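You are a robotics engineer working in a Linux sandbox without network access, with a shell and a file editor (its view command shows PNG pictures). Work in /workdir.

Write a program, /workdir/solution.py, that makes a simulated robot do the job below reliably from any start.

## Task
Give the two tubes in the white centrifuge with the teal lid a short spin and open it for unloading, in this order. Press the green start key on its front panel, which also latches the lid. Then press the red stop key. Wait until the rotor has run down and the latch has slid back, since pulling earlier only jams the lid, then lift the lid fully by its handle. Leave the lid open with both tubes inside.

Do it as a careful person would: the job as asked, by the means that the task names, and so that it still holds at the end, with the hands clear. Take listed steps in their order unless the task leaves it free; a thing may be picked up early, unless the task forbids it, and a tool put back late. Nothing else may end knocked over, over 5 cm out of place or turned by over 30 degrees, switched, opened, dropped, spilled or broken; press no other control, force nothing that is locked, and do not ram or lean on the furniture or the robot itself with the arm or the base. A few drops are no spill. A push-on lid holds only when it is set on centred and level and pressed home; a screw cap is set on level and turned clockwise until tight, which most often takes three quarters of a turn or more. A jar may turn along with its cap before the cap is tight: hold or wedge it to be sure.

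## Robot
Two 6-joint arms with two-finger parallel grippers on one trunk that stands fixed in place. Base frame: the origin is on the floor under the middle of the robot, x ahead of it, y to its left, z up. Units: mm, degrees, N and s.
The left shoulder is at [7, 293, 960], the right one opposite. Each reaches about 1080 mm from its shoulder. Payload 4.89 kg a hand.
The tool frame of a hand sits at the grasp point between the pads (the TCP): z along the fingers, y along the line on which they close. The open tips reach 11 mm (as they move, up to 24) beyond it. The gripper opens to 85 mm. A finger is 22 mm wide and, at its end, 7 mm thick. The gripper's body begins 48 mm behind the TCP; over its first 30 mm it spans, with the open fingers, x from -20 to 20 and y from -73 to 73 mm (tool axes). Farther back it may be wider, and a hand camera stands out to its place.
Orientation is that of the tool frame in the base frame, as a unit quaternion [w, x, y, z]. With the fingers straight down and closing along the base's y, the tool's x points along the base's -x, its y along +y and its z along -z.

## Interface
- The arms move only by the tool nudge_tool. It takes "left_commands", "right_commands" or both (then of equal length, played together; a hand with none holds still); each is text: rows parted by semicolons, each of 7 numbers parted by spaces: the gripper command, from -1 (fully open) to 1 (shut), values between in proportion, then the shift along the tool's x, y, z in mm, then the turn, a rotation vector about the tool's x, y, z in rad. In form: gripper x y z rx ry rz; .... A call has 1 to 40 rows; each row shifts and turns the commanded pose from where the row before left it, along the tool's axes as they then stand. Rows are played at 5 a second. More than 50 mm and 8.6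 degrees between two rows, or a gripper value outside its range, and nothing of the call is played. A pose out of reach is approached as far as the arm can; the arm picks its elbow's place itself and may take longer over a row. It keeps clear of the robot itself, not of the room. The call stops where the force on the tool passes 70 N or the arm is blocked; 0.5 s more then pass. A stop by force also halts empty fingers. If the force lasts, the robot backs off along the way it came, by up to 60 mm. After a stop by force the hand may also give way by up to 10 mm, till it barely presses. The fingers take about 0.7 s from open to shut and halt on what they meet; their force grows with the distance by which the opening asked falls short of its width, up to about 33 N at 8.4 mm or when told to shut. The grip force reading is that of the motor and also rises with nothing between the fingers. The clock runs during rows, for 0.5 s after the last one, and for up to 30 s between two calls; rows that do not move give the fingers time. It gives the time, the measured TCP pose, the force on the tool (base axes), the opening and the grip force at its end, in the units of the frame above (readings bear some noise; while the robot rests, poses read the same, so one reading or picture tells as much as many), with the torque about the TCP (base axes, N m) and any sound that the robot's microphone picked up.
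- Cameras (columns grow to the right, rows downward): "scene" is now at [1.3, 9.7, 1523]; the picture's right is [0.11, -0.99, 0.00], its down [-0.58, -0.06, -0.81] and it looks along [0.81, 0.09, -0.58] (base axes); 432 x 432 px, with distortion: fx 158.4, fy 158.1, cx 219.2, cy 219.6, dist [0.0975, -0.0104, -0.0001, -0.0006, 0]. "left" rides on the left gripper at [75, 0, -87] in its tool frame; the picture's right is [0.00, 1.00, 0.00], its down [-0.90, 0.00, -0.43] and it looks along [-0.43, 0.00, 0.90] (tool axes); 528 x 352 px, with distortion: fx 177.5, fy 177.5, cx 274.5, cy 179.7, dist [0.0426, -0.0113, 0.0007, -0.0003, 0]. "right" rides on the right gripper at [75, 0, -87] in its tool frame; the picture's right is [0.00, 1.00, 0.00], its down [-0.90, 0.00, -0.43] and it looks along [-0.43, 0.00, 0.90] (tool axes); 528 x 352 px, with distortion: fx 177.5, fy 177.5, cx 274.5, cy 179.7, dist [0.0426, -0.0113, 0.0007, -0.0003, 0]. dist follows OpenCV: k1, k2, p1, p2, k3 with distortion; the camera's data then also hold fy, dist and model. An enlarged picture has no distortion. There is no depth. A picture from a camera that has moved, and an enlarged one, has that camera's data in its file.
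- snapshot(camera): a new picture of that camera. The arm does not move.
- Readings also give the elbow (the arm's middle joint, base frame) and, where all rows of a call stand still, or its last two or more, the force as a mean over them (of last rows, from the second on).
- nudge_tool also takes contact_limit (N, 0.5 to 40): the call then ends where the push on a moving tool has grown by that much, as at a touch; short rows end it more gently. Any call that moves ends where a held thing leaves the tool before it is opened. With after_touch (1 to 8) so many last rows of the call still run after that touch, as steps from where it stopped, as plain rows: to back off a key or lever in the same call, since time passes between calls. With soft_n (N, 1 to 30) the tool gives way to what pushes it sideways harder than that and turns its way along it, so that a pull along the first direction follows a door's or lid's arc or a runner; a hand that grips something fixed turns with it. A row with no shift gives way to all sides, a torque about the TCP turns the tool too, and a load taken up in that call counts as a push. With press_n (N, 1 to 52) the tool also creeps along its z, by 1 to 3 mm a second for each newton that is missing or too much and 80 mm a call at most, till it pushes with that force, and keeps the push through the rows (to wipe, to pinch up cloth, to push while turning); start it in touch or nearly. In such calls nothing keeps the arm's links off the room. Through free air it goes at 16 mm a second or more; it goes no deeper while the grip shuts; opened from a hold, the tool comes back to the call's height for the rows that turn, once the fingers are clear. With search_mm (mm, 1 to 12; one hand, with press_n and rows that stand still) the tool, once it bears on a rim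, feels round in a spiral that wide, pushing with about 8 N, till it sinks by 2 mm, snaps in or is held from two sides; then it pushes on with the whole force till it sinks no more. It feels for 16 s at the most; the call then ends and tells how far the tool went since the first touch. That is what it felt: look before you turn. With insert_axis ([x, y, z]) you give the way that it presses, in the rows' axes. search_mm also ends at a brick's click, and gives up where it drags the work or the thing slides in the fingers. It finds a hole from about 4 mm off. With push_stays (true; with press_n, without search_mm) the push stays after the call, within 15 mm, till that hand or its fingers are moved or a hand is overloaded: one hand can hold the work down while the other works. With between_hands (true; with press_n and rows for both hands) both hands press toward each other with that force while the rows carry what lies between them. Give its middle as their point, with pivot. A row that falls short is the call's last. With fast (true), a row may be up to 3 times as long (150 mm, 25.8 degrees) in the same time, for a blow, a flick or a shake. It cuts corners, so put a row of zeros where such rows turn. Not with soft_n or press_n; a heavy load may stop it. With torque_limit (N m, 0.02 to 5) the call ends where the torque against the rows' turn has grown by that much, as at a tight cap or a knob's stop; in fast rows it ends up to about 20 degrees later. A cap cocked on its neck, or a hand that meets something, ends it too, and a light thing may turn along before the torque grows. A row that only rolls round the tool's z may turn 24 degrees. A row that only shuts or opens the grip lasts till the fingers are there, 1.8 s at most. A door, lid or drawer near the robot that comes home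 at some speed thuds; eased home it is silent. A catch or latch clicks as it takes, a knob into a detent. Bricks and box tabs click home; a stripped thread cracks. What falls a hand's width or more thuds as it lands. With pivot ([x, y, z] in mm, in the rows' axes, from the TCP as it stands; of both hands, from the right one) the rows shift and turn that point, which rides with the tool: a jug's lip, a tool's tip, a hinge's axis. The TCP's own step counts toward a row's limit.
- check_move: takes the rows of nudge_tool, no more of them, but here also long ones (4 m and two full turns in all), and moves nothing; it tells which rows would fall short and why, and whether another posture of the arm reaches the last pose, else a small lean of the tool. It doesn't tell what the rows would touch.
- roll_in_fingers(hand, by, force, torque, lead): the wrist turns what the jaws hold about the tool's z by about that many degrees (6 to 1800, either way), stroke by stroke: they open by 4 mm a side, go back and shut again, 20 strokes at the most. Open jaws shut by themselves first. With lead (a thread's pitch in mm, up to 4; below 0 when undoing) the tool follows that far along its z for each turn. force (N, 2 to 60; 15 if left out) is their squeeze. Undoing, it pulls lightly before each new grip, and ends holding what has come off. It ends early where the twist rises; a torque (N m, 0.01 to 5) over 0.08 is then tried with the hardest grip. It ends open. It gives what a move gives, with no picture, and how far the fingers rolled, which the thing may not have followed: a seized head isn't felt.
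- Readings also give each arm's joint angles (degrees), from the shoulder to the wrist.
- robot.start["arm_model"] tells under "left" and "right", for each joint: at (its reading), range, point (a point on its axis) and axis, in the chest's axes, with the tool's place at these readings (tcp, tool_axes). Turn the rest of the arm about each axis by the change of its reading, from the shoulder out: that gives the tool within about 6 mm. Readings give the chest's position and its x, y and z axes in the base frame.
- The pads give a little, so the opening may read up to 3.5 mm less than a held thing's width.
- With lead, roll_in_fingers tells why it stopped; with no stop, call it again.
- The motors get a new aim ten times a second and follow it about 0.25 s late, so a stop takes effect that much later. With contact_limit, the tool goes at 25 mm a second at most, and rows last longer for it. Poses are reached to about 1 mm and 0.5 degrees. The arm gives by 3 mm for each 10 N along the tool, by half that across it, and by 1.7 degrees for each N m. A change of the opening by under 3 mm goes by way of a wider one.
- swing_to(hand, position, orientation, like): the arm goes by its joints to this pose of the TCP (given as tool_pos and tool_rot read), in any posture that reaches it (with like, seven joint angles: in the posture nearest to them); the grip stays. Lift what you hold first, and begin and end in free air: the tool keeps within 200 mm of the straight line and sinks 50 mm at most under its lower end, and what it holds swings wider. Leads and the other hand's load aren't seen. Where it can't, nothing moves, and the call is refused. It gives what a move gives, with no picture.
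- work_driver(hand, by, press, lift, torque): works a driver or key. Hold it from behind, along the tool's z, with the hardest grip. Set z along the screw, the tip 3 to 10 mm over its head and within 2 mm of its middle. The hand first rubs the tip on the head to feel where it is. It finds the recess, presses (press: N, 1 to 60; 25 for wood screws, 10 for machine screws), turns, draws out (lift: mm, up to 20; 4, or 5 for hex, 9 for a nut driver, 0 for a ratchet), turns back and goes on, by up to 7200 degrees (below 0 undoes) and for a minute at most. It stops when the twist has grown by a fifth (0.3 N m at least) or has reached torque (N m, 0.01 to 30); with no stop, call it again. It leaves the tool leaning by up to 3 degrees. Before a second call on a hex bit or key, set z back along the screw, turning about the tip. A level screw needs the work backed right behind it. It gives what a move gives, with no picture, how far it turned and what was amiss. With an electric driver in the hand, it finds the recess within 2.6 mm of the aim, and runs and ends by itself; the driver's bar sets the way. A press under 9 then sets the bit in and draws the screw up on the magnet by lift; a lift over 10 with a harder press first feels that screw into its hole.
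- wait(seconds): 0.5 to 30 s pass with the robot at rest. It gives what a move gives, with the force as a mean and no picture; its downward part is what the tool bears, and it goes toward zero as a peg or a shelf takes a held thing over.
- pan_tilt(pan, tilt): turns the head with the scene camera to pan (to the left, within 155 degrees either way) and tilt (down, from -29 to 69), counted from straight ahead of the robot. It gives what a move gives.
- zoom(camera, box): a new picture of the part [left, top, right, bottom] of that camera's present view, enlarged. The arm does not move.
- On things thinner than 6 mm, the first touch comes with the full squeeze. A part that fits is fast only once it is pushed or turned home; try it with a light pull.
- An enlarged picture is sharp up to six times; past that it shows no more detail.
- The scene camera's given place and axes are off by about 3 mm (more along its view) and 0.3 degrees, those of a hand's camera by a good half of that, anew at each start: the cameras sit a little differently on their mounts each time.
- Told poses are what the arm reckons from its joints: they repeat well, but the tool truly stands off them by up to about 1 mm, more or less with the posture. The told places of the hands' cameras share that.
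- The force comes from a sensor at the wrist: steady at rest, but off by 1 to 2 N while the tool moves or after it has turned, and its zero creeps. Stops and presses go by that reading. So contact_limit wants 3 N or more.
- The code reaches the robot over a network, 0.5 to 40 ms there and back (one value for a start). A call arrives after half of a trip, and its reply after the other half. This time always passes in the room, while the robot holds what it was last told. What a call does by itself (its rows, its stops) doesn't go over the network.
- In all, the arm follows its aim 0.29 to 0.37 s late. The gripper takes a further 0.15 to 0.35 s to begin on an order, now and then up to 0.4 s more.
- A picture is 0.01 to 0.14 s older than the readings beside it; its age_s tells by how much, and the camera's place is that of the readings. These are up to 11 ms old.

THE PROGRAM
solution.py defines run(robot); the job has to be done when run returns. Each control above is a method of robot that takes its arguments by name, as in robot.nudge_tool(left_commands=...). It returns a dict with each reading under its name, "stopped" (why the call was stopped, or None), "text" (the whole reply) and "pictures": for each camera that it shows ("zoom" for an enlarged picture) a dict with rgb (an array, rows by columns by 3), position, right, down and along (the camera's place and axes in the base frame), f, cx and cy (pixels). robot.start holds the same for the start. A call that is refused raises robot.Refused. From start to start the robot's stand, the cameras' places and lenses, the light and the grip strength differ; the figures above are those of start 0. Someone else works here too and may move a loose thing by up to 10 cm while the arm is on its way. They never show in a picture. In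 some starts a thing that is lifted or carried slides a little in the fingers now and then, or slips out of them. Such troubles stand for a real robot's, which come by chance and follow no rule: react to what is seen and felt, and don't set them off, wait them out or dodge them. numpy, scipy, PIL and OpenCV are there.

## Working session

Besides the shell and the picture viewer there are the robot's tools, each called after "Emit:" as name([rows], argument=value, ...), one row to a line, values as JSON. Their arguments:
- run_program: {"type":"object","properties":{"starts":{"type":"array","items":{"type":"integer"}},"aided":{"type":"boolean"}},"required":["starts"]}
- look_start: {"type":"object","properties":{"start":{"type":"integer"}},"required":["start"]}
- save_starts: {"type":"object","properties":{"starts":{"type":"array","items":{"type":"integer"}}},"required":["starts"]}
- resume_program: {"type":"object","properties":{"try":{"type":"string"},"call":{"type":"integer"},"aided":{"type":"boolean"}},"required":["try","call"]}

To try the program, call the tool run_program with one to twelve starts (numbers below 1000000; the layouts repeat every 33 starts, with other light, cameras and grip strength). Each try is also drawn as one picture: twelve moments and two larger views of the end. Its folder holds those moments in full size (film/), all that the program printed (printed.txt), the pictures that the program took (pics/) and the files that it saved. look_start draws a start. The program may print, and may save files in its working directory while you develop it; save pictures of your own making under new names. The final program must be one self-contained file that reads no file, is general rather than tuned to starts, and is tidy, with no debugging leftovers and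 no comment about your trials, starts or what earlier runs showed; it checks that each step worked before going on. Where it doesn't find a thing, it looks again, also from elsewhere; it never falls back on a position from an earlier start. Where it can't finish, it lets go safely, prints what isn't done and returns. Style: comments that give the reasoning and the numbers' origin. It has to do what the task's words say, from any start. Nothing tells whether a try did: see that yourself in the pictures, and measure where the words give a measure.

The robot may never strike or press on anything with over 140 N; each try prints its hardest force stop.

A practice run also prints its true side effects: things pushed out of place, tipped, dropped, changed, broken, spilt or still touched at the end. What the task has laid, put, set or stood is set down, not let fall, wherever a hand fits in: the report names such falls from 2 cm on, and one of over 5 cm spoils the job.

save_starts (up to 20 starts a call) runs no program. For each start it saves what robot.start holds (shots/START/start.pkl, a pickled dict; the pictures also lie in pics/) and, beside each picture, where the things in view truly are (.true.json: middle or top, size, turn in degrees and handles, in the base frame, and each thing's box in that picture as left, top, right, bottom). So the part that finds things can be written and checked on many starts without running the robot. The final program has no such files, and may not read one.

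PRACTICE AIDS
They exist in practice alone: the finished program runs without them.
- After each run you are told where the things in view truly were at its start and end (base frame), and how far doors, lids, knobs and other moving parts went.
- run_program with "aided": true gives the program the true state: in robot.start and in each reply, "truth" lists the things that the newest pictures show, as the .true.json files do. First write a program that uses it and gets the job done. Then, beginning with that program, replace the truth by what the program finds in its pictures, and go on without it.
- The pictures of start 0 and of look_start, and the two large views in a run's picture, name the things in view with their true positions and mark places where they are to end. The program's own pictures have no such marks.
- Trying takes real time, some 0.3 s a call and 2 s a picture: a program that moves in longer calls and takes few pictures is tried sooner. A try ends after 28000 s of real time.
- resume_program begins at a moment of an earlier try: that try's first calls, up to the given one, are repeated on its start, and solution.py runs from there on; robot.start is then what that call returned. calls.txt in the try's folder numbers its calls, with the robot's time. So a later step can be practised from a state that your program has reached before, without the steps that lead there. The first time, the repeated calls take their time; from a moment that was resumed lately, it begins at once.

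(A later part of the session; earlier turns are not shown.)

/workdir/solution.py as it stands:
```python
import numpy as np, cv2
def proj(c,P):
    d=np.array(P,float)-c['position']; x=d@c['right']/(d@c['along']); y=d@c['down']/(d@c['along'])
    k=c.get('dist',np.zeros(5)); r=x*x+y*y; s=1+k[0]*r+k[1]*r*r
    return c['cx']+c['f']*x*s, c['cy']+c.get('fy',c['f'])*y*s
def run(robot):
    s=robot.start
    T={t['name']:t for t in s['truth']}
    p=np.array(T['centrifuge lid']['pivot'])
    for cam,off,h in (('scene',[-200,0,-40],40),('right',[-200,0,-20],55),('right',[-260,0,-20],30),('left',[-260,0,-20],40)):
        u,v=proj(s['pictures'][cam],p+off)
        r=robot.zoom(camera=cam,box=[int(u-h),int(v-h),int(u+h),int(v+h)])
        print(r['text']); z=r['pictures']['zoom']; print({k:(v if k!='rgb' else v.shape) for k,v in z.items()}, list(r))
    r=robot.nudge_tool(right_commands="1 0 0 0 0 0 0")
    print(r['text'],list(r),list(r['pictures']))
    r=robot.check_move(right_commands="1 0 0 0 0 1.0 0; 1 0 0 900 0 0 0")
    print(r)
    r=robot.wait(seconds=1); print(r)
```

Emit:
run_program(starts=[0], aided=true)

```text
start 0: the program ran to its end; ended at 3 s after 7 calls; force stops 0; side effects: none; picture: runs/004_start0/film.png
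truly, at the start (base frame, mm): centrifuge start key middle [628.0, -13.0, 940.0], slid to -0.0 (shut 0.0, open 2.0); centrifuge stop key middle [628.0, -56.0, 940.0], slid to -0.0 (shut 0.0, open 2.0); centrifuge lid middle [779.0, 22.0, 1028.0], turned to -0.0 degrees (shut 0.0, open 95.0)
truly, at the end (base frame, mm): centrifuge start key middle [628.0, -13.0, 940.0], slid to -0.0 (shut 0.0, open 2.0); centrifuge stop key middle [628.0, -56.0, 940.0], slid to -0.0 (shut 0.0, open 2.0); centrifuge lid middle [779.0, 22.0, 1028.0], turned to -0.0 degrees (shut 0.0, open 95.0)
truly, parts that move: centrifuge start key slides from 0 (shut) to 2 (open) mm: -0 at the start, -0 to -0 on the way, -0 at the end; centrifuge stop key slides from 0 (shut) to 2 (open) mm: -0 at the start, -0 to -0 on the way, -0 at the end; centrifuge lid turns from 0 (shut) to 95 (open) degrees: -0 at the start, -0 to -0 on the way, -0 at the end
], 'handles': [[675.0, 22.0, 1065.0]], 'moves': 'turns', 'axis': [0.0, 1.0, 0.0], 'pivot': [906.0, 22.0, 1024.0], 'now': -0.0, 'shut_open': [0.0, 95.0]}], 'pictures': {}}
{'stopped': None, 'text': 'time_s: 3.2\nleft_tool_pos: [357.3, 151.5, 1395.6]\nleft_tool_rot: [0.003, 0.002, 1.0, 0.002]\nleft_contact_force: [0.5, -0.1, -0.1]\nleft_mean force: [0.47, 0.0, 0.1]\nleft_wrist_torque: [0.02, 0.07, 0.0]\nleft_grip_width: 85.2\nleft_gripper_force: 0.1\nleft_joint angles: [22.8, -3.0, 0.0, 52.8, 50.0, 90.3, 22.4]\nleft_elbow: [37.0, 422.1, 1384.1]\nright_tool_pos: [368.0, -122.9, 1367.9]\nright_tool_rot: [0.0, 0.0, 1.0, 0.0]\nright_contact_force: [0.2, 0.0, 0.1]\nright_mean force: [0.29, 0.05, 0.14]\nright_wrist_torque: [0.01, 0.04, 0.0]\nright_grip_width: 0.0\nright_gripper_force: 26.1\nright_joint angles: [25.7, -1.9, 0.0, 56.9, 54.9, 90.0, 25.7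]\nright_elbow: [43.9, -420.0, 1384.9]\nchest position: [0.0, 0.0, 960.0]\nchest axes: [[1.0, 0.0, 0.0], [0.0, 1.0, 0.0], [0.0, 0.0, 1.0]]\nhead pan, tilt: [6.3, 35.6]', 'time_s': 3.2, 'left_tool_pos': [357.3, 151.5, 1395.6], 'left_tool_rot': [0.003, 0.002, 1.0, 0.002], 'left_contact_force': [0.5, -0.1, -0.1], 'left_mean force': [0.47, 0.0, 0.1], 'left_wrist_torque': [0.02, 0.07, 0.0], 'left_grip_width': 85.2, 'left_gripper_force': 0.1, 'left_joint angles': [22.8, -3.0, 0.0, 52.8, 50.0, 90.3, 22.4], 'left_elbow': [37.0, 422.1, 1384.1], 'right_tool_pos': [368.0, -122.9, 1367.9], 'right_tool_rot': [0.0, 0.0, 1.0, 0.0], 'right_contact_force': [0.2, 0.0, 0.1], 'right_mean force': [0.29, 0.05, 0.14], 'right_wrist_torque': [0.01, 0.04, 0.0], 'right_grip_width': 0.0, 'right_gripper_force': 26.1, 'right_joint angles': [25.7, -1.9, 0.0, 56.9, 54.9, 90.0, 25.7], 'right_elbow': [43.9, -420.0, 1384.9], 'chest position': [0.0, 0.0, 960.0], 'chest axes': [[1.0, 0.0, 0.0], [0.0, 1.0, 0.0], [0.0, 0.0, 1.0]], 'head pan, tilt': [6.3, 35.6], 'truth': [{'name': 'centrifuge start key', 'centre': [628.0, -13.0, 940.0], 'handles': [[626.0, -13.0, 940.0]], 'moves': 'slides', 'axis': [1.0, 0.0, 0.0], 'now': -0.0, 'shut_open': [0.0, 2.0]}, {'name': 'centrifuge stop key', 'centre': [628.0, -56.0, 940.0], 'handles': [[626.0, -56.0, 940.0]], 'moves': 'slides', 'axis': [1.0, 0.0, 0.0], 'now': -0.0, 'shut_open': [0.0, 2.0]}, {'name': 'centrifuge lid', 'centre': [779.0, 22.0, 1028.0], 'handles': [[675.0, 22.0, 1065.0]], 'moves': 'turns', 'axis': [0.0, 1.0, 0.0], 'pivot': [906.0, 22.0, 1024.0], 'now': -0.0, 'shut_open': [0.0, 95.0]}], 'pictures': {}}
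```

```bash
cd /workdir/runs/004_start0; ls . pics film; cut -c1-900 printed.txt | grep -v '^left_\|^right_\|^chest\|^head'; cat calls.txt; python3 -c "
from PIL import Image;import glob
f=sorted(glob.glob('pics/*zoom*.png'));print(f)
I=[Image.open(x) for x in f];print([i.size for i in I])
w,h=I[0].size
W=Image.new('RGB',(w*2,h*2))
for k,i in enumerate(I[:4]): W.paste(i,(w*(k%2),h*(k//2)))
W.save('/workdir/pics/a.png')"
```

```text
.:
calls.txt
film
film.png
pics
printed.txt
solution.py

film:
00_0s.png
01_0s.png
02_0s.png
03_0s.png
04_0s.png
05_0s.png
06_3s.png
07_3s.png
08_3s.png
09_3s.png
10_3s.png
11_3s.png

pics:
000_left.json
000_left.png
000_right.json
000_right.png
000_scene.json
000_scene.png
001_zoom.json
001_zoom.png
002_zoom.json
002_zoom.png
003_zoom.json
003_zoom.png
004_zoom.json
004_zoom.png
5.42 times; it has an f, cx and cy of its own
{'position': array([1.200e+00, 9.700e+00, 1.523e+03]), 'right': array([ 0.1098, -0.994 ,  0.    ]), 'down': array([-0.5782, -0.0638, -0.8134]), 'along': array([ 0.8085,  0.0893, -0.5817]), 'f': 859.2, 'cx': 158.3, 'cy': 192.5, 'age_s': 0.045, 'rgb': (432, 432, 3)} ['stopped', 'text', '5.42 times; it has an f, cx and cy of its own', 'truth', 'pictures']
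3.27 times; it has an f, cx and cy of its own
{'position': array([ 292.9, -122.9, 1455. ]), 'right': array([-7.e-04,  1.e+00,  1.e-04]), 'down': array([9.025e-01, 6.000e-04, 4.306e-01]), 'along': array([ 4.306e-01,  4.000e-04, -9.025e-01]), 'f': 580.0, 'cx': 123.5, 'cy': 2.3, 'age_s': 0.037, 'rgb': (354, 528, 3)} ['stopped', 'text', '3.27 times; it has an f, cx and cy of its own', 'truth', 'pictures']
5.95 times; it has an f, cx and cy of its own
{'position': array([ 292.9, -122.9, 1455. ]), 'right': array([-7.e-04,  1.e+00,  1.e-04]), 'down': array([9.025e-01, 6.000e-04, 4.305e-01]), 'along': array([ 4.305e-01,  4.000e-04, -9.025e-01]), 'f': 1055.6, 'cx': -4.8, 'cy': -54.9, 'age_s': 0.047, 'rgb': (354, 528, 3)} ['stopped', 'text', '5.95 times; it has an f, cx and cy of its own', 'truth', 'pictures']
4.46 times; it has an f, cx and cy of its own
{'position': array([ 282.8,  151.6, 1483.9]), 'right': array([0.0041, 1.    , 0.0035]), 'down': array([ 0.9003, -0.0053,  0.4352]), 'along': array([ 0.4352,  0.0015, -0.9003]), 'f': 791.7, 'cx': 438.6, 'cy': 21.0, 'age_s': 0.04, 'rgb': (354, 528, 3)} ['stopped', 'text', '4.46 times; it has an f, cx and cy of its own', 'truth', 'pictures']
time_s: 1.7
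right joints allow a turn about the tool's z of: [150.0, -200.0]
{'stopped': None, 'text': 'every row is in reach', 'every row is in reach': '', 'truth': [{'name': 'centrifuge start key', 'centre': [628.0, -13.0, 940.0], 'handles': [[626.0, -13.0, 940.0]], 'moves': 'slides', 'axis': [1.0, 0.0, 0.0], 'now': -0.0, 'shut_open': [0.0, 2.0]}, {'name': 'centrifuge stop key', 'centre': [628.0, -56.0, 940.0], 'handles': [[626.0, -56.0, 940.0]], 'moves': 'slides', 'axis': [1.0, 0.0, 0.0], 'now': -0.0, 'shut_open': [0.0, 2.0]}, {'name': 'centrifuge lid', 'centre': [779.0, 22.0, 1028.0], 'handles': [[675.0, 22.0, 1065.0]], 'moves': 'turns', 'axis': [0.0, 1.0, 0.0], 'pivot': [906.0, 22.0, 1024.0], 'now': -0.0, 'shut_open': [0.0, 95.0]}], 'pictures': {}}
{'stopped': None, 'text': 'time_s: 3.2\nleft_tool_pos: [357.3, 151.5, 1395.6]\nleft_tool_rot: [0.003, 0.002, 1.0, 0.002]\nleft_contact_force: [0.5, -0.1, -0.1]\nleft_mean force: [0.47, 0.0, 0.1]\nleft_wrist_torque: [0.02, 0.07, 0.0]\nleft_grip_width: 85.2\nleft_gripper_force: 0.1\nleft_joint angles: [22.8, -3.0, 0.0, 52.8, 50.0, 90.3, 22.4]\nleft_elbow: [37.0, 422.1, 1384.1]\nright_tool_pos: [368.0, -122.9, 1367.9]\nright_tool_rot: [0.0, 0.0, 1.0, 0.0]\nright_contact_force: [0.2, 0.0, 0.1]\nright_mean force: [0.29, 0.05, 0.14]\nright_wrist_torque: [0.01, 0.04, 0.0]\nright_grip_width: 0.0\nright_gripper_force: 26.1\nright_joint angles: [25.7, -1.9, 0.0, 56.9, 54.9, 90.0, 25.7]\nright_elbow: [43.9, -420.0, 1384.9]\nchest position: [0.0, 0.0, 960.0]\nchest axes: [[1.0, 0.0, 0.0], [0.0, 1.0, 0.0], [0.0, 0.0, 1.0]]\nhead pan, tilt: [6.3, 35.6]', 'time_s': 3.2, 'left_tool_pos': [357.3, 151.5, 
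1 0.0 s zoom
2 0.1 s zoom
3 0.1 s zoom
4 0.1 s zoom
5 1.7 s nudge_tool
6 1.7 s check_move
7 3.2 s wait
['pics/001_zoom.png', 'pics/002_zoom.png', 'pics/003_zoom.png', 'pics/004_zoom.png']
[(432, 432), (528, 354), (528, 354), (528, 354)]
```

View /workdir/pics/a.png

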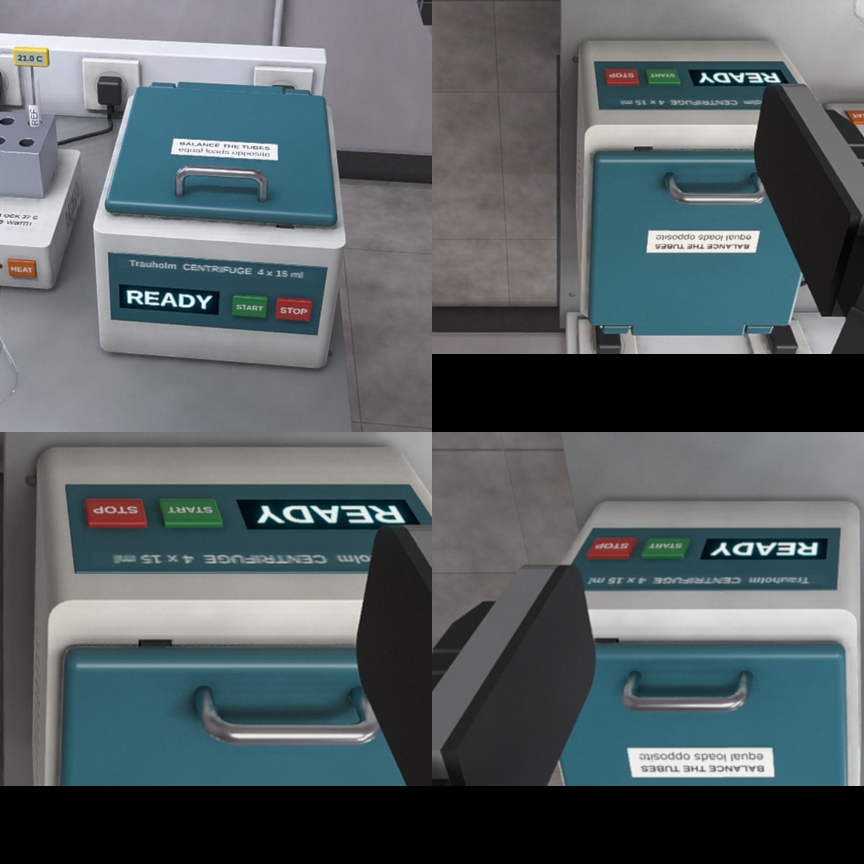

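```bash
cd /workdir; cat > lib.py <<'E'
import numpy as np, cv2
from scipy.spatial.transform import Rotation as Rot
def proj(c,P):
    d=np.array(P,float)-c['position']; z=d@c['along']; x=d@c['right']/z; y=d@c['down']/z
    k=c.get('dist',np.zeros(5)); r=x*x+y*y; s=1+k[0]*r+k[1]*r*r
    return np.stack([c['cx']+c['f']*x*s, c['cy']+c.get('fy',c['f'])*y*s],-1)
def quat2R(q): return Rot.from_quat([q[1],q[2],q[3],q[0]]).as_matrix()
def frame(z,xhint):
    z=np.array(z,float); z/=np.linalg.norm(z); x=np.array(xhint,float); x-=z*(x@z); x/=np.linalg.norm(x)
    return np.column_stack([x,np.cross(z,x),z])
def dirv(pitch,yaw):
    p,y=np.radians([pitch,yaw]); return np.array([np.cos(p)*np.cos(y),np.cos(p)*np.sin(y),-np.sin(p)])
class Bot:
    def __init__(s,robot): s.r=robot; s.last=robot.start; s.grip={'left':-1,'right':-1}; s.cams=dict(robot.start['pictures'])
    def pose(s,h): return np.array(s.last[h+'_tool_pos']),quat2R(s.last[h+'_tool_rot'])
    def note(s,r,h,tag=''):
        s.last=r; s.cams.update(r['pictures'])
        ex=[l for l in r['text'].split('\n') if not l.startswith(('left_','right_','chest','head','time_s','right joints allow','left joints allow'))]
        print(tag,'t',r['time_s'],h,r[h+'_tool_pos'],'F',r[h+'_contact_force'],'T',r[h+'_wrist_torque'],'w',r[h+'_grip_width'],r[h+'_gripper_force'],'q',r[h+'_joint angles'],'stop',r['stopped'],ex,[t['now'] for t in r.get('truth',[]) if 'now' in t])
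    def rows(s,h,poses,step=40,turn=7.5):
        p,R=s.pose(h); out=[]
        for P,Q in poses:
            P=np.array(P,float); rv=Rot.from_matrix(R.T@Q).as_rotvec(); n=int(max(1,np.ceil(np.linalg.norm(P-p)/step),np.ceil(np.degrees(np.linalg.norm(rv))/turn)))
            d=(P-p)/n; dR=Rot.from_rotvec(rv/n).as_matrix()
            for i in range(n):
                out.append([s.grip[h],*(R.T@d),*(rv/n)]); R=R@dR
            p=P
        return out
    def play(s,h,rows,tag='',**kw):
        for i in range(0,len(rows),40):
            r=s.r.nudge_tool(**{h+'_commands':'; '.join(' '.join('%.5f'%v for v in row) for row in rows[i:i+40])},**kw); s.note(r,h,tag)
            if r['stopped']: break
        return r
    def go(s,h,poses,step=40,turn=7.5,tag='',**kw): return s.play(h,s.rows(h,poses,step,turn),tag,**kw)
    def setgrip(s,h,g,n=1):
        s.grip[h]=g; return s.play(h,[[g,0,0,0,0,0,0]]*n,'grip')
    def zoom(s,cam,P,half):
        c=s.cams[cam]; u,v=proj(c,P); H,W=c['rgb'].shape[:2]; a=half*W/H
        return s.r.zoom(camera=cam,box=[max(0,int(u-a)),max(0,int(v-half)),min(W,int(u+a)),min(H,int(v+half))])['pictures']['zoom']
    def wait(s,t,h='right'): s.note(s.r.wait(seconds=t),h,'wait')
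    def snap(s,cam):
        r=s.r.snapshot(camera=cam); s.cams.update(r['pictures']); return r['pictures'][cam]
E
cat > e1.py <<'E'
def run(robot):
    b=Bot(robot); T={t['name']:t for t in robot.start['truth']}
    p=np.array(T['centrifuge lid']['pivot'])
    b.zoom('scene',p+[-250,0,-30],36)
    h='right'; b.grip[h]=1
    R=frame(dirv(30,0),[0,-1,0])
    def tip(P): return np.array(P,float)-24*R[:,2]
    ks=p+[-280,-35,-84]; kr=p+[-280,-78,-84]
    b.go(h,[(tip(ks+[-100,-40,200]),R)],tag='over')
    b.snap(h)
    b.go(h,[(tip(ks+[-60,0,-4]),R)],tag='before')
    b.snap(h); b.snap('scene'); b.zoom(h,ks,60)
    b.go(h,[(tip(ks+[-15,0,-4]),R)],tag='before')
    for k in (ks,kr):
        b.go(h,[(tip(k+[-15,0,-4]),R)],tag='before')
        rows=b.rows(h,[(tip(k+[5,0,-4]),R)],step=1.5)+[[1,*(R.T@[-15,0,0]),0,0,0]]
        b.play(h,rows,'press',contact_limit=8,after_touch=1)
        b.go(h,[(tip(kr+[-40,-30,-4]),R)],tag='back')
        for i in range(4 if k is ks else 14):
            b.zoom('scene',p+[-250,0,-30],36); b.wait(1)
E
cat lib.py e1.py > solution.py
```

```text
(no output)
```

Emit:
run_program(starts=[0], aided=true)

```text
start 0: the program ran to its end; ended at 46 s after 50 calls; force stops 0; side effects: none; picture: runs/005_start0/film.png
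truly, at the start (base frame, mm): centrifuge start key middle [628.0, -13.0, 940.0], slid to -0.0 (shut 0.0, open 2.0); centrifuge stop key middle [628.0, -56.0, 940.0], slid to -0.0 (shut 0.0, open 2.0); centrifuge lid middle [779.0, 22.0, 1028.0], turned to -0.0 degrees (shut 0.0, open 95.0)
truly, at the end (base frame, mm): centrifuge start key middle [628.0, -13.0, 940.0], slid to -0.0 (shut 0.0, open 2.0); centrifuge stop key middle [628.0, -56.0, 940.0], slid to -0.0 (shut 0.0, open 2.0); centrifuge lid middle [779.0, 22.0, 1028.0], turned to -0.0 degrees (shut 0.0, open 95.0); centrifuge middle [771.0, 22.0, 940.0], turned -90.0 degrees; sponge middle [365.0, 55.0, 866.0]; flask of water middle [580.0, 260.0, 922.0], turned -90.0 degrees; heater key middle [719.0, 243.0, 888.0], slid to -0.0 (shut 0.0, open 2.0)
truly, parts that move: centrifuge start key slides from 0 (shut) to 2 (open) mm: -0 at the start, -0 to -0 on the way, -0 at the end; centrifuge stop key slides from 0 (shut) to 2 (open) mm: -0 at the start, -0 to -0 on the way, -0 at the end; centrifuge lid turns from 0 (shut) to 95 (open) degrees: -0 at the start, -0 to -0 on the way, -0 at the end; heater key slides from 0 (shut) to 2 (open) mm: -0 at the start, -0 to -0 on the way, -0 at the end
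-0.0, -0.0, -0.0, -0.0]
wait t 25.9 right [565.0, -85.0, 948.1] F [0.2, 0.1, 0.3] T [-0.01, 0.07, -0.02] w 0.0 27.0 q [31.1, 27.3, 0.0, 126.2, 209.4, 116.5, -73.1] stop None [] [-0.0, -0.0, -0.0, -0.0]
wait t 27.4 right [565.0, -85.0, 948.1] F [0.3, -0.1, 0.2] T [0.02, 0.06, 0.01] w 0.0 26.4 q [31.1, 27.3, 0.0, 126.2, 209.4, 116.5, -73.1] stop None [] [-0.0, -0.0, -0.0, -0.0]
wait t 28.9 right [565.0, -85.0, 948.1] F [0.3, 0.1, 0.5] T [0.0, 0.08, -0.02] w 0.0 26.4 q [31.1, 27.3, 0.0, 126.2, 209.4, 116.5, -73.1] stop None [] [-0.0, -0.0, -0.0, -0.0]
wait t 30.4 right [565.0, -85.0, 948.1] F [0.4, 0.0, 0.1] T [0.01, 0.04, 0.0] w 0.0 26.3 q [31.1, 27.3, 0.0, 126.2, 209.4, 116.5, -73.1] stop None [] [-0.0, -0.0, -0.0, -0.0]
wait t 31.9 right [565.0, -85.0, 948.1] F [0.3, 0.0, 0.6] T [0.01, 0.09, 0.0] w 0.0 26.2 q [31.1, 27.3, 0.0, 126.2, 209.4, 116.5, -73.1] stop None [] [-0.0, -0.0, -0.0, -0.0]
wait t 33.5 right [565.0, -85.0, 948.1] F [0.2, 0.3, 0.2] T [-0.01, 0.04, -0.05] w 0.0 26.5 q [31.1, 27.3, 0.0, 126.2, 209.4, 116.5, -73.1] stop None [] [-0.0, -0.0, -0.0, -0.0]
wait t 35.0 right [565.0, -85.0, 948.1] F [0.2, 0.1, 0.5] T [0.0, 0.07, -0.02] w 0.0 26.4 q [31.1, 27.3, 0.0, 126.2, 209.4, 116.5, -73.1] stop None [] [-0.0, -0.0, -0.0, -0.0]
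wait t 36.5 right [565.0, -85.0, 948.1] F [0.2, 0.1, 0.3] T [0.01, 0.05, -0.02] w 0.0 27.1 q [31.1, 27.3, 0.0, 126.2, 209.4, 116.5, -73.1] stop None [] [-0.0, -0.0, -0.0, -0.0]
wait t 38.0 right [565.0, -85.0, 948.1] F [0.2, 0.3, 0.1] T [-0.01, 0.02, -0.04] w 0.0 26.4 q [31.1, 27.3, 0.0, 126.2, 209.4, 116.5, -73.1] stop None [] [-0.0, -0.0, -0.0, -0.0]
wait t 39.5 right [565.0, -85.0, 948.1] F [0.4, 0.1, 0.3] T [0.0, 0.06, -0.03] w 0.0 26.9 q [31.1, 27.3, 0.0, 126.2, 209.4, 116.5, -73.1] stop None [] [-0.0, -0.0, -0.0, -0.0]
wait t 41.0 right [565.0, -85.0, 948.1] F [0.1, 0.1, 0.3] T [0.0, 0.03, -0.01] w 0.0 27.0 q [31.1, 27.3, 0.0, 126.2, 209.4, 116.5, -73.1] stop None [] [-0.0, -0.0, -0.0, -0.0]
wait t 42.5 right [565.0, -85.0, 948.1] F [0.4, 0.1, 0.3] T [-0.01, 0.06, -0.01] w 0.0 26.2 q [31.1, 27.3, 0.0, 126.2, 209.4, 116.5, -73.1] stop None [] [-0.0, -0.0, -0.0, -0.0]
wait t 44.0 right [565.0, -85.0, 948.1] F [0.4, 0.2, 0.3] T [-0.02, 0.06, -0.02] w 0.0 26.7 q [31.1, 27.3, 0.0, 126.2, 209.4, 116.5, -73.1] stop None [] [-0.0, -0.0, -0.0, -0.0]
wait t 45.6 right [565.0, -85.0, 948.1] F [0.2, 0.2, 0.1] T [-0.01, 0.03, -0.02] w 0.0 26.7 q [31.1, 27.3, 0.0, 126.2, 209.4, 116.5, -73.1] stop None [] [-0.0, -0.0, -0.0, -0.0]
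```

```bash
cd /workdir; head -22 runs/005_start0/printed.txt; cat > sheet.py <<'E'
import sys
from PIL import Image, ImageDraw
out,cols,scale=sys.argv[1],int(sys.argv[2]),float(sys.argv[3]); f=sys.argv[4:]
I=[Image.open(x).convert('RGB') for x in f]; I=[i.resize((int(i.width*scale),int(i.height*scale)),Image.LANCZOS) for i in I]
w=max(i.width for i in I);h=max(i.height for i in I)
W=Image.new('RGB',(w*cols,h*((len(I)+cols-1)//cols)));d=ImageDraw.Draw(W)
for k,i in enumerate(I):
    W.paste(i,(w*(k%cols),h*(k//cols))); d.text((w*(k%cols)+2,h*(k//cols)+2),f[k].replace('runs/','').replace('pics/',''),fill=(255,255,0))
W.save(out)
E
python3 sheet.py pics/a.png 4 0.8 $(ls runs/005_start0/pics/*.png | grep -v 000_ | head -16)
```

```text
over t 3.5 right [505.5, -53.2, 1152.2] F [4.5, -1.5, -0.7] T [0.06, 0.32, 0.25] w 0.0 26.5 q [39.4, 1.8, 0.0, 117.4, 172.4, 123.5, -67.8] stop None [] [-0.0, -0.0, -0.0]
before t 5.4 right [544.8, -12.5, 947.4] F [4.9, -1.2, -0.6] T [0.05, 0.35, 0.22] w 0.0 26.7 q [40.2, 30.2, 0.0, 119.3, 202.3, 124.0, -66.8] stop None [] [-0.0, -0.0, -0.0, -0.0]
before t 6.5 right [590.0, -13.2, 948.4] F [4.1, -1.4, -0.9] T [0.06, 0.26, 0.22] w 0.0 26.8 q [36.6, 32.5, 0.0, 114.7, 201.2, 120.7, -69.5] stop None [] [-0.0, -0.0, -0.0, -0.0]
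before t 7.3 right [590.0, -13.2, 948.4] F [4.5, -1.5, -1.2] T [0.09, 0.25, 0.25] w 0.0 26.9 q [36.9, 32.9, 0.0, 114.4, 201.7, 121.8, -69.6] stop None [] [-0.0, -0.0, -0.0, -0.0]
press t 11.5 right [590.4, -13.2, 947.4] F [0.2, 0.1, 0.3] T [0.0, 0.07, -0.01] w 0.0 26.0 q [36.7, 32.9, 0.0, 114.6, 202.0, 121.0, -69.8] stop None ['a touch in row 14; it went on from row 15', 'heard: click'] [-0.0, -0.0, -0.0, -0.0]
back t 12.5 right [564.7, -85.3, 947.8] F [0.4, 0.2, 0.5] T [-0.03, 0.11, -0.05] w 0.0 26.8 q [31.2, 27.5, 0.0, 126.2, 209.9, 116.7, -73.1] stop None [] [-0.0, -0.0, -0.0, -0.0]
wait t 14.0 right [564.6, -85.2, 947.7] F [0.0, 0.6, 0.4] T [-0.04, 0.06, -0.08] w 0.0 26.8 q [31.2, 27.5, 0.0, 126.1, 209.7, 116.9, -73.0] stop None [] [-0.0, -0.0, -0.0, -0.0]
wait t 15.6 right [564.6, -85.2, 947.7] F [0.1, 0.5, 0.5] T [-0.05, 0.09, -0.06] w 0.0 26.7 q [31.2, 27.5, 0.0, 126.2, 209.7, 116.9, -73.0] stop None [] [-0.0, -0.0, -0.0, -0.0]
wait t 17.1 right [564.6, -85.2, 947.7] F [0.0, 0.5, 0.1] T [-0.04, 0.04, -0.06] w 0.0 26.1 q [31.2, 27.5, 0.0, 126.1, 209.7, 116.9, -73.0] stop None [] [-0.0, -0.0, -0.0, -0.0]
wait t 18.6 right [564.6, -85.2, 947.7] F [0.0, 0.6, 0.0] T [-0.04, 0.03, -0.07] w 0.0 26.7 q [31.2, 27.5, 0.0, 126.1, 209.7, 116.9, -73.0] stop None [] [-0.0, -0.0, -0.0, -0.0]
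before t 19.4 right [589.9, -56.7, 948.3] F [0.1, 0.5, -0.1] T [-0.04, 0.02, -0.05] w 0.0 26.7 q [32.7, 30.3, 0.0, 119.8, 205.6, 118.2, -72.0] stop None [] [-0.0, -0.0, -0.0, -0.0]
press t 23.4 right [590.9, -55.8, 948.3] F [1.0, -0.3, -0.2] T [0.05, 0.04, 0.02] w 0.0 26.2 q [32.5, 30.4, 0.0, 119.8, 206.1, 117.6, -72.5] stop None ['a touch in row 13; it went on from row 15', 'heard: click'] [-0.0, -0.0, -0.0, -0.0]
back t 24.4 right [564.8, -85.1, 948.3] F [0.6, 0.2, 0.4] T [0.0, 0.1, -0.04] w 0.0 26.6 q [31.1, 27.3, 0.0, 126.2, 209.5, 116.4, -73.1] stop None [] [-0.0, -0.0, -0.0, -0.0]
wait t 25.9 right [565.0, -85.0, 948.1] F [0.2, 0.1, 0.3] T [-0.01, 0.07, -0.02] w 0.0 27.0 q [31.1, 27.3, 0.0, 126.2, 209.4, 116.5, -73.1] stop None [] [-0.0, -0.0, -0.0, -0.0]
wait t 27.4 right [565.0, -85.0, 948.1] F [0.3, -0.1, 0.2] T [0.02, 0.06, 0.01] w 0.0 26.4 q [31.1, 27.3, 0.0, 126.2, 209.4, 116.5, -73.1] stop None [] [-0.0, -0.0, -0.0, -0.0]
wait t 28.9 right [565.0, -85.0, 948.1] F [0.3, 0.1, 0.5] T [0.0, 0.08, -0.02] w 0.0 26.4 q [31.1, 27.3, 0.0, 126.2, 209.4, 116.5, -73.1] stop None [] [-0.0, -0.0, -0.0, -0.0]
wait t 30.4 right [565.0, -85.0, 948.1] F [0.4, 0.0, 0.1] T [0.01, 0.04, 0.0] w 0.0 26.3 q [31.1, 27.3, 0.0, 126.2, 209.4, 116.5, -73.1] stop None [] [-0.0, -0.0, -0.0, -0.0]
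wait t 31.9 right [565.0, -85.0, 948.1] F [0.3, 0.0, 0.6] T [0.01, 0.09, 0.0] w 0.0 26.2 q [31.1, 27.3, 0.0, 126.2, 209.4, 116.5, -73.1] stop None [] [-0.0, -0.0, -0.0, -0.0]
wait t 33.5 right [565.0, -85.0, 948.1] F [0.2, 0.3, 0.2] T [-0.01, 0.04, -0.05] w 0.0 26.5 q [31.1, 27.3, 0.0, 126.2, 209.4, 116.5, -73.1] stop None [] [-0.0, -0.0, -0.0, -0.0]
wait t 35.0 right [565.0, -85.0, 948.1] F [0.2, 0.1, 0.5] T [0.0, 0.07, -0.02] w 0.0 26.4 q [31.1, 27.3, 0.0, 126.2, 209.4, 116.5, -73.1] stop None [] [-0.0, -0.0, -0.0, -0.0]
wait t 36.5 right [565.0, -85.0, 948.1] F [0.2, 0.1, 0.3] T [0.01, 0.05, -0.02] w 0.0 27.1 q [31.1, 27.3, 0.0, 126.2, 209.4, 116.5, -73.1] stop None [] [-0.0, -0.0, -0.0, -0.0]
wait t 38.0 right [565.0, -85.0, 948.1] F [0.2, 0.3, 0.1] T [-0.01, 0.02, -0.04] w 0.0 26.4 q [31.1, 27.3, 0.0, 126.2, 209.4, 116.5, -73.1] stop None [] [-0.0, -0.0, -0.0, -0.0]
```

View /workdir/pics/a.png

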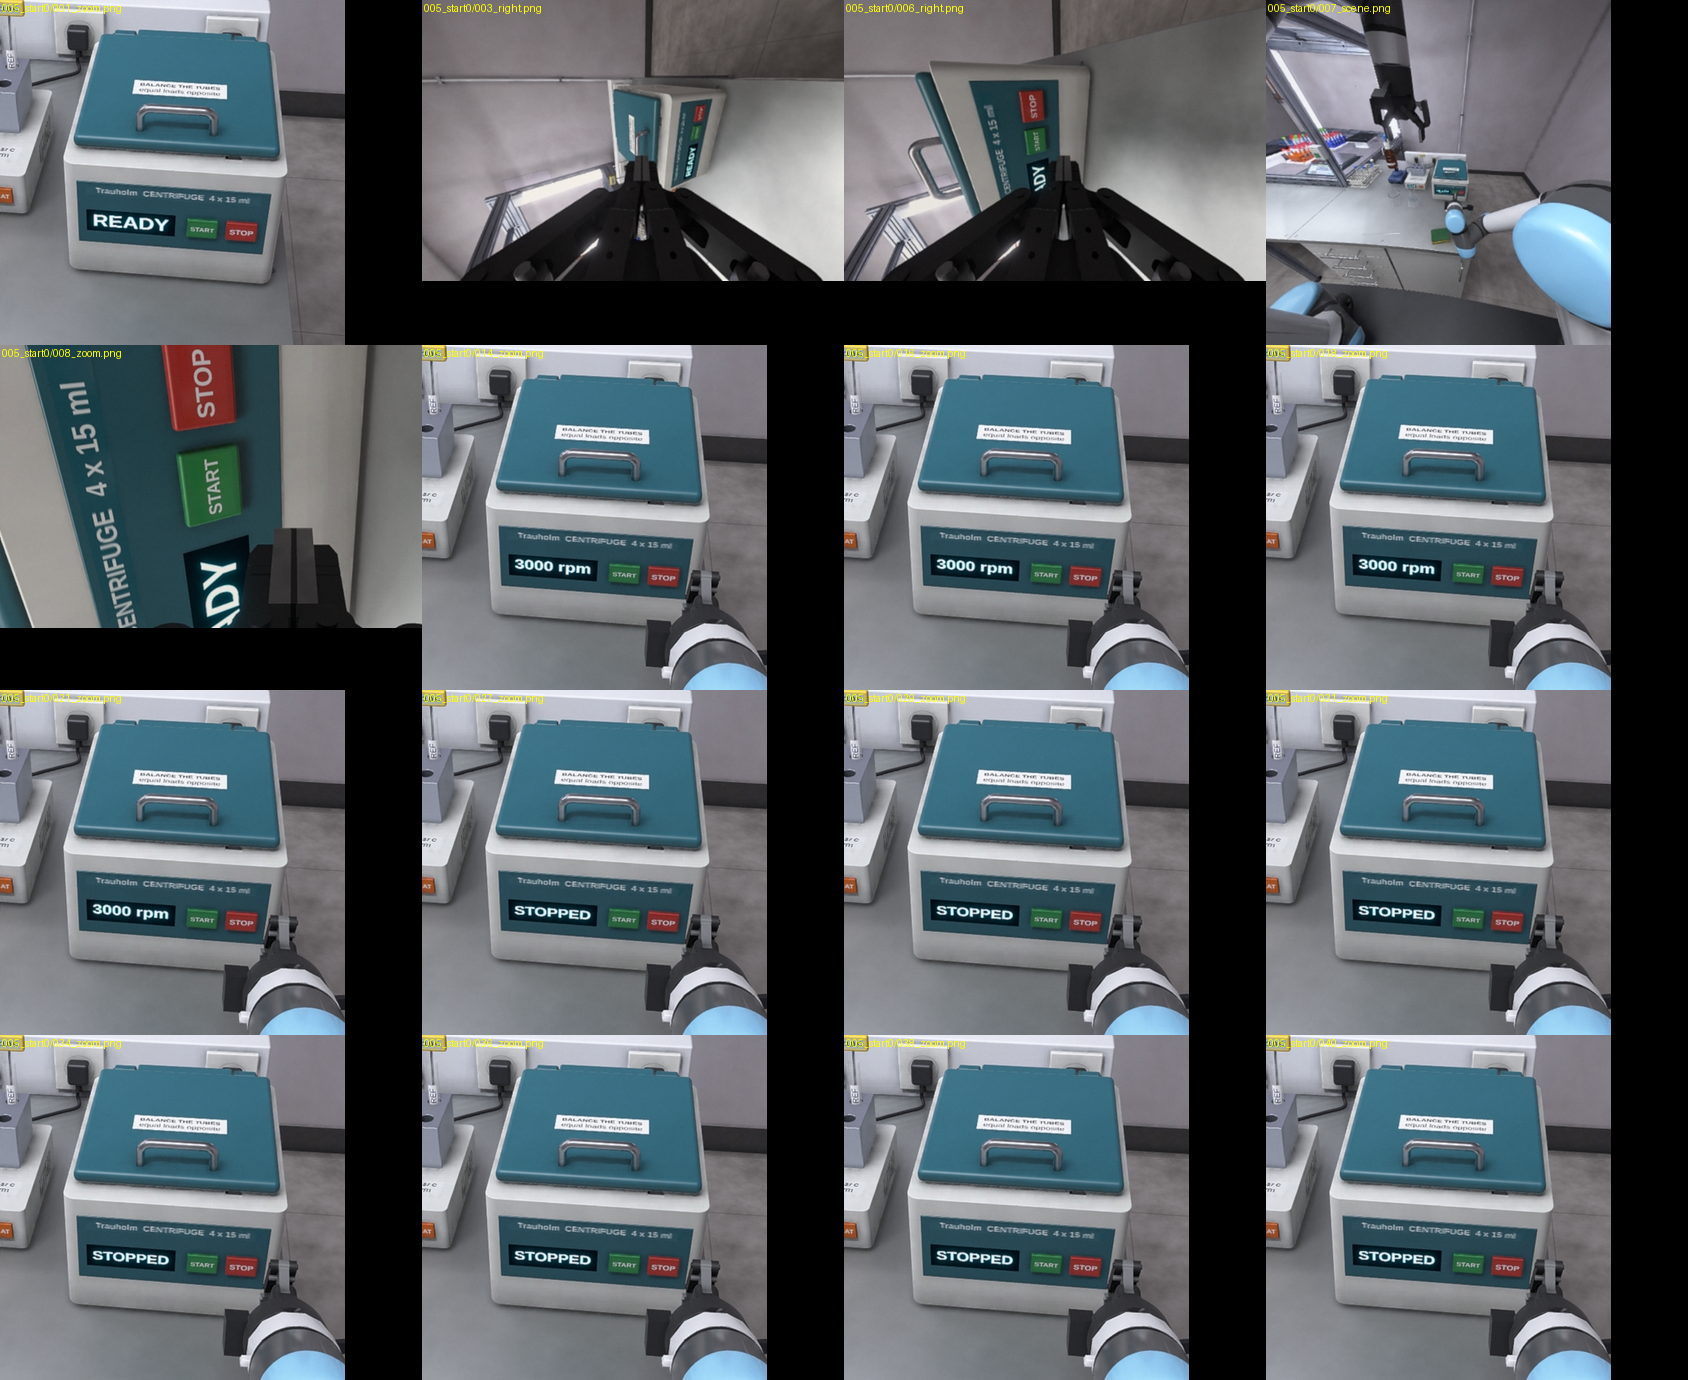

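```bash
cd /workdir; cat > e2.py <<'E'
def run(robot):
    b=Bot(robot); T={t['name']:t for t in robot.start['truth']}
    p=np.array(T['centrifuge lid']['pivot'])
    h='right'; b.grip[h]=1
    R=frame(dirv(30,0),[0,-1,0])
    def tip(P): return np.array(P,float)-24*R[:,2]
    ks=p+[-280,-35,-84]; kr=p+[-280,-78,-84]
    lat=p+[-258,-65,-8]
    look=(tip(kr+[-50,60,50]),R)
    b.go(h,[(tip(ks+[-100,-40,200]),R)],tag='over')
    b.go(h,[look]); b.snap(h); b.zoom(h,lat,30)
    RL=frame(dirv(70,0),[-1,0,0])
    b.go('left',[(p+[-300,20,200],RL)]); b.snap('left'); b.zoom('left',lat,30)
    for k in (ks,kr):
        b.go(h,[(tip(k+[-15,0,-4]),R)],tag='before')
        rows=b.rows(h,[(tip(k+[5,0,-4]),R)],step=1.5)+[[1,*(R.T@[-15,0,0]),0,0,0]]
        b.play(h,rows,'press',contact_limit=8,after_touch=1)
        b.zoom('left',lat,30)
        b.zoom('scene',p+[-250,0,-30],36)
        b.go(h,[look],tag='back')
        for i in range(2 if k is ks else 5):
            b.zoom(h,lat,30); b.zoom('left',lat,30); b.wait(1)
    print(b.last['truth'])
E
cat lib.py e2.py > solution.py
```

```text
(no output)
```

Emit:
run_program(starts=[0], aided=true)

```text
start 0: the program ran to its end; ended at 30 s after 38 calls; force stops 0; side effects: none; picture: runs/006_start0/film.png
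truly, at the start (base frame, mm): centrifuge start key middle [628.0, -13.0, 940.0], slid to -0.0 (shut 0.0, open 2.0); centrifuge stop key middle [628.0, -56.0, 940.0], slid to -0.0 (shut 0.0, open 2.0); centrifuge lid middle [779.0, 22.0, 1028.0], turned to -0.0 degrees (shut 0.0, open 95.0)
truly, at the end (base frame, mm): centrifuge start key middle [628.0, -13.0, 940.0], slid to -0.0 (shut 0.0, open 2.0); centrifuge stop key middle [628.0, -56.0, 940.0], slid to -0.0 (shut 0.0, open 2.0); centrifuge lid middle [779.0, 22.0, 1028.0], turned to -0.0 degrees (shut 0.0, open 95.0); centrifuge middle [771.0, 22.0, 940.0], turned -90.0 degrees; sponge middle [365.0, 55.0, 866.0]; flask of water middle [580.0, 260.0, 922.0], turned -90.0 degrees; heater key middle [719.0, 243.0, 888.0], slid to -0.0 (shut 0.0, open 2.0); stem thermometer middle [879.0, 255.0, 1014.0], turned -90.0 degrees; lab beaker middle [570.0, 380.0, 897.0], turned -90.0 degrees; block heater middle [820.0, 290.0, 917.0], turned -90.0 degrees; dummy tube middle [876.0, 255.0, 985.0], turned -90.0 degrees; stirring rod middle [355.0, 350.0, 853.0], turned -84.0 degrees
truly, parts that move: centrifuge start key slides from 0 (shut) to 2 (open) mm: -0 at the start, -0 to -0 on the way, -0 at the end; centrifuge stop key slides from 0 (shut) to 2 (open) mm: -0 at the start, -0 to 1.5 on the way, -0 at the end; centrifuge lid turns from 0 (shut) to 95 (open) degrees: -0 at the start, -0 to -0 on the way, -0 at the end; heater key slides from 0 (shut) to 2 (open) mm: -0 at the start, -0 to -0 on the way, -0 at the end; centrifuge lock bolt slides from 0 (shut) to 18 (open) mm: 18 at the start, -0 to 18 on the way, -0 at the end
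.7] stop None [] [-0.0, -0.0, -0.0, -0.0]
wait t 27.4 right [555.6, 4.0, 1001.9] F [0.6, -0.8, 0.3] T [0.06, 0.05, 0.09] w 0.0 27.1 q [40.9, 25.5, 0.0, 114.8, 193.3, 124.8, -66.7] stop None [] [-0.0, -0.0, -0.0, -0.0]
wait t 28.9 right [555.6, 4.0, 1001.9] F [0.9, -0.8, 0.2] T [0.06, 0.06, 0.08] w 0.0 27.0 q [40.9, 25.5, 0.0, 114.8, 193.3, 124.8, -66.7] stop None [] [-0.0, -0.0, -0.0, -0.0]
wait t 30.4 right [555.6, 4.0, 1001.9] F [0.5, -0.8, 0.1] T [0.07, 0.03, 0.09] w 0.0 26.6 q [40.9, 25.5, 0.0, 114.8, 193.3, 124.8, -66.7] stop None [] [-0.0, -0.0, -0.0, -0.0]
[{'name': 'centrifuge start key', 'centre': [628.0, -13.0, 940.0], 'handles': [[626.0, -13.0, 940.0]], 'moves': 'slides', 'axis': [1.0, 0.0, 0.0], 'now': -0.0, 'shut_open': [0.0, 2.0]}, {'name': 'centrifuge stop key', 'centre': [628.0, -56.0, 940.0], 'handles': [[626.0, -56.0, 940.0]], 'moves': 'slides', 'axis': [1.0, 0.0, 0.0], 'now': -0.0, 'shut_open': [0.0, 2.0]}, {'name': 'centrifuge lid', 'centre': [779.0, 22.0, 1028.0], 'handles': [[675.0, 22.0, 1065.0]], 'moves': 'turns', 'axis': [0.0, 1.0, 0.0], 'pivot': [906.0, 22.0, 1024.0], 'now': -0.0, 'shut_open': [0.0, 95.0]}, {'name': 'centrifuge', 'centre': [771.0, 22.0, 940.0], 'size': [240.0, 282.0, 180.0], 'yaw': -90.0, 'tilt': 0, 'foot_top_z': [850.0, 1030.0]}, {'name': 'sponge', 'centre': [365.0, 55.0, 866.0], 'corners': [[405.0, 19.0, 853.0], [383.0, 106.0, 853.0], [325.0, 91.0, 867.0], [347.0, 4.0, 879.0]], 'top_z': 882.0}, {'name': 'flask of water', 'centre': [580.0, 260.0, 922.0], 'size': [84.0, 84.0, 145.0], 'yaw': -90.0, 'tilt': 0, 'foot_top_z': [850.0, 995.0]}, {'name': 'heater key', 'centre': [719.0, 243.0, 888.0], 'handles': [[717.0, 243.0, 888.0]], 'moves': 'slides', 'axis': [1.0, 0.0, 0.0], 'now': -0.0, 'shut_open': [0.0, 2.0]}, {'name': 'stem thermometer',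 'centre': [879.0, 255.0, 1014.0], 'size': [42.0, 10.0, 132.0], 'yaw': -90.0, 'tilt': 6, 'foot_top_z': [948.0, 1080.0]}, {'name': 'lab beaker', 'centre': [570.0, 380.0, 897.0], 'size': [75.0, 71.0, 95.0], 'yaw': -90.0, 'tilt': 0, 'foot_top_z': [850.0, 945.0]}, {'name': 'block heater', 'centre': [820.0, 290.0, 917.0], 'size': [160.0, 200.0, 135.0], 'yaw': -90.0, 'tilt': 0, 'foot_top_z': [850.0, 985.0]}, {'name': 'dummy tube', 'centre': [876.0, 255.0, 985.0], 'size': [17.0, 17.0, 118.0], 'yaw': -90.0, 'tilt': 1, 'foot_top_z': [926.0, 1044.0]}, {'name': 'stirring rod', 'centre': [355.0, 350.0, 853.0], 'size': [250.0, 7.0, 7.0], 'yaw': -84.0, 'tilt': 0, 'foot_top_z': [850.0, 857.0]}]
```

```bash
cd /workdir; head -20 runs/006_start0/printed.txt | cut -c1-260; cat runs/006_start0/calls.txt | tr '\n' ';'; python3 sheet.py pics/a.png 4 0.7 $(ls runs/006_start0/pics/*.png | grep -v 000_ | head -24)
```

```text
over t 3.5 right [505.4, -53.6, 1152.5] F [4.5, -1.5, -0.6] T [0.06, 0.35, 0.26] w 0.0 26.5 q [39.3, 1.7, 0.0, 117.5, 172.2, 123.2, -67.7] stop None [] [-0.0, -0.0, -0.0]
 t 5.1 right [555.5, 4.0, 1001.6] F [4.8, -1.5, -0.8] T [0.06, 0.32, 0.25] w 0.0 27.2 q [40.9, 25.5, 0.0, 114.8, 193.1, 124.6, -66.7] stop None [] [-0.0, -0.0, -0.0, -0.0]
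 t 7.5 left [605.5, 40.9, 1223.5] F [0.8, -0.1, -0.1] T [0.03, 0.08, -0.01] w 85.2 0.0 q [26.3, 13.5, 0.0, 69.6, 100.9, 98.7, 24.9] stop None [] [-0.0, -0.0, -0.0, -0.0]
before t 8.6 right [590.3, -12.9, 947.5] F [4.8, -1.3, -0.6] T [0.04, 0.37, 0.22] w 0.0 26.9 q [36.8, 32.8, 0.0, 114.5, 201.5, 121.3, -69.5] stop None [] [-0.0, -0.0, -0.0, -0.0]
press t 12.8 right [590.4, -12.7, 947.5] F [0.4, -0.2, -0.5] T [0.04, -0.04, 0.02] w 0.0 26.8 q [36.8, 32.8, 0.0, 114.4, 201.5, 121.3, -69.5] stop None ['a touch in row 14; it went on from row 15', 'heard: click'] [-0.0, -0.0, -0.0, -0.0]
back t 13.8 right [555.5, 3.0, 1002.2] F [0.7, 0.3, -0.3] T [0.02, -0.02, -0.04] w 0.0 26.4 q [40.8, 25.2, 0.0, 114.9, 192.7, 124.5, -66.6] stop None [] [-0.0, -0.0, -0.0, -0.0]
wait t 15.4 right [555.5, 3.2, 1002.4] F [0.1, 0.0, -0.5] T [0.03, -0.06, -0.02] w 0.0 26.3 q [40.8, 25.2, 0.0, 114.9, 192.7, 124.5, -66.6] stop None [] [-0.0, -0.0, -0.0, 18.0, -0.0]
wait t 16.9 right [555.5, 3.2, 1002.4] F [0.0, 0.0, -0.4] T [0.02, -0.05, -0.01] w 0.0 27.1 q [40.8, 25.2, 0.0, 114.9, 192.7, 124.5, -66.6] stop None [] [-0.0, -0.0, -0.0, 18.0, -0.0]
before t 18.1 right [590.1, -55.4, 948.1] F [-0.1, 0.3, -0.2] T [-0.02, -0.02, -0.05] w 0.0 27.1 q [32.5, 30.3, 0.0, 120.0, 205.9, 117.3, -72.6] stop None [] [-0.0, -0.0, -0.0, 18.0, -0.0]
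press t 21.6 right [604.7, -56.0, 948.1] F [-2.1, -0.7, -0.4] T [0.03, 0.03, 0.07] w 0.0 26.9 q [31.7, 31.1, 0.0, 118.1, 204.8, 117.1, -72.7] stop stopped in row 15 (right hand): the force on the tool changed by as much as was asked; the commanded pose now lie
back t 22.8 right [555.7, 3.9, 1001.7] F [0.3, -0.5, 0.2] T [0.03, 0.02, 0.06] w 0.0 26.9 q [40.9, 25.6, 0.0, 114.7, 193.2, 124.9, -66.6] stop None [] [-0.0, -0.0, -0.0, -0.0]
wait t 24.3 right [555.6, 4.0, 1001.9] F [0.8, -0.5, -0.1] T [0.04, 0.03, 0.03] w 0.0 26.1 q [40.9, 25.5, 0.0, 114.8, 193.3, 124.8, -66.7] stop None [] [-0.0, -0.0, -0.0, -0.0, -0.0]
wait t 25.9 right [555.6, 4.0, 1001.9] F [0.6, -0.9, 0.2] T [0.07, 0.04, 0.1] w 0.0 26.3 q [40.9, 25.6, 0.0, 114.8, 193.3, 124.8, -66.7] stop None [] [-0.0, -0.0, -0.0, -0.0]
wait t 27.4 right [555.6, 4.0, 1001.9] F [0.6, -0.8, 0.3] T [0.06, 0.05, 0.09] w 0.0 27.1 q [40.9, 25.5, 0.0, 114.8, 193.3, 124.8, -66.7] stop None [] [-0.0, -0.0, -0.0, -0.0]
wait t 28.9 right [555.6, 4.0, 1001.9] F [0.9, -0.8, 0.2] T [0.06, 0.06, 0.08] w 0.0 27.0 q [40.9, 25.5, 0.0, 114.8, 193.3, 124.8, -66.7] stop None [] [-0.0, -0.0, -0.0, -0.0]
wait t 30.4 right [555.6, 4.0, 1001.9] F [0.5, -0.8, 0.1] T [0.07, 0.03, 0.09] w 0.0 26.6 q [40.9, 25.5, 0.0, 114.8, 193.3, 124.8, -66.7] stop None [] [-0.0, -0.0, -0.0, -0.0]
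[{'name': 'centrifuge start key', 'centre': [628.0, -13.0, 940.0], 'handles': [[626.0, -13.0, 940.0]], 'moves': 'slides', 'axis': [1.0, 0.0, 0.0], 'now': -0.0, 'shut_open': [0.0, 2.0]}, {'name': 'centrifuge stop key', 'centre': [628.0, -56.0, 940.0], 'handles'
1 3.5 s nudge_tool;2 5.1 s nudge_tool;3 5.1 s snapshot;4 5.1 s zoom;5 7.5 s nudge_tool;6 7.6 s snapshot;7 7.6 s zoom;8 8.6 s nudge_tool;9 12.8 s nudge_tool;10 12.8 s zoom;11 12.8 s zoom;12 13.8 s nudge_tool;13 13.8 s zoom;14 13.8 s zoom;15 15.4 s wait;16 15.4 s zoom;17 15.4 s zoom;18 16.9 s wait;19 18.1 s nudge_tool;20 21.6 s nudge_tool;21 21.6 s zoom;22 21.6 s zoom;23 22.8 s nudge_tool;24 22.8 s zoom;25 22.8 s zoom;26 24.3 s wait;27 24.3 s zoom;28 24.4 s zoom;29 25.9 s wait;30 25.9 s zoom;31 25.9 s zoom;32 27.4 s wait;33 27.4 s zoom;34 27.4 s zoom;35 28.9 s wait;36 28.9 s zoom;37 28.9 s zoom;38 30.4 s wait;
```

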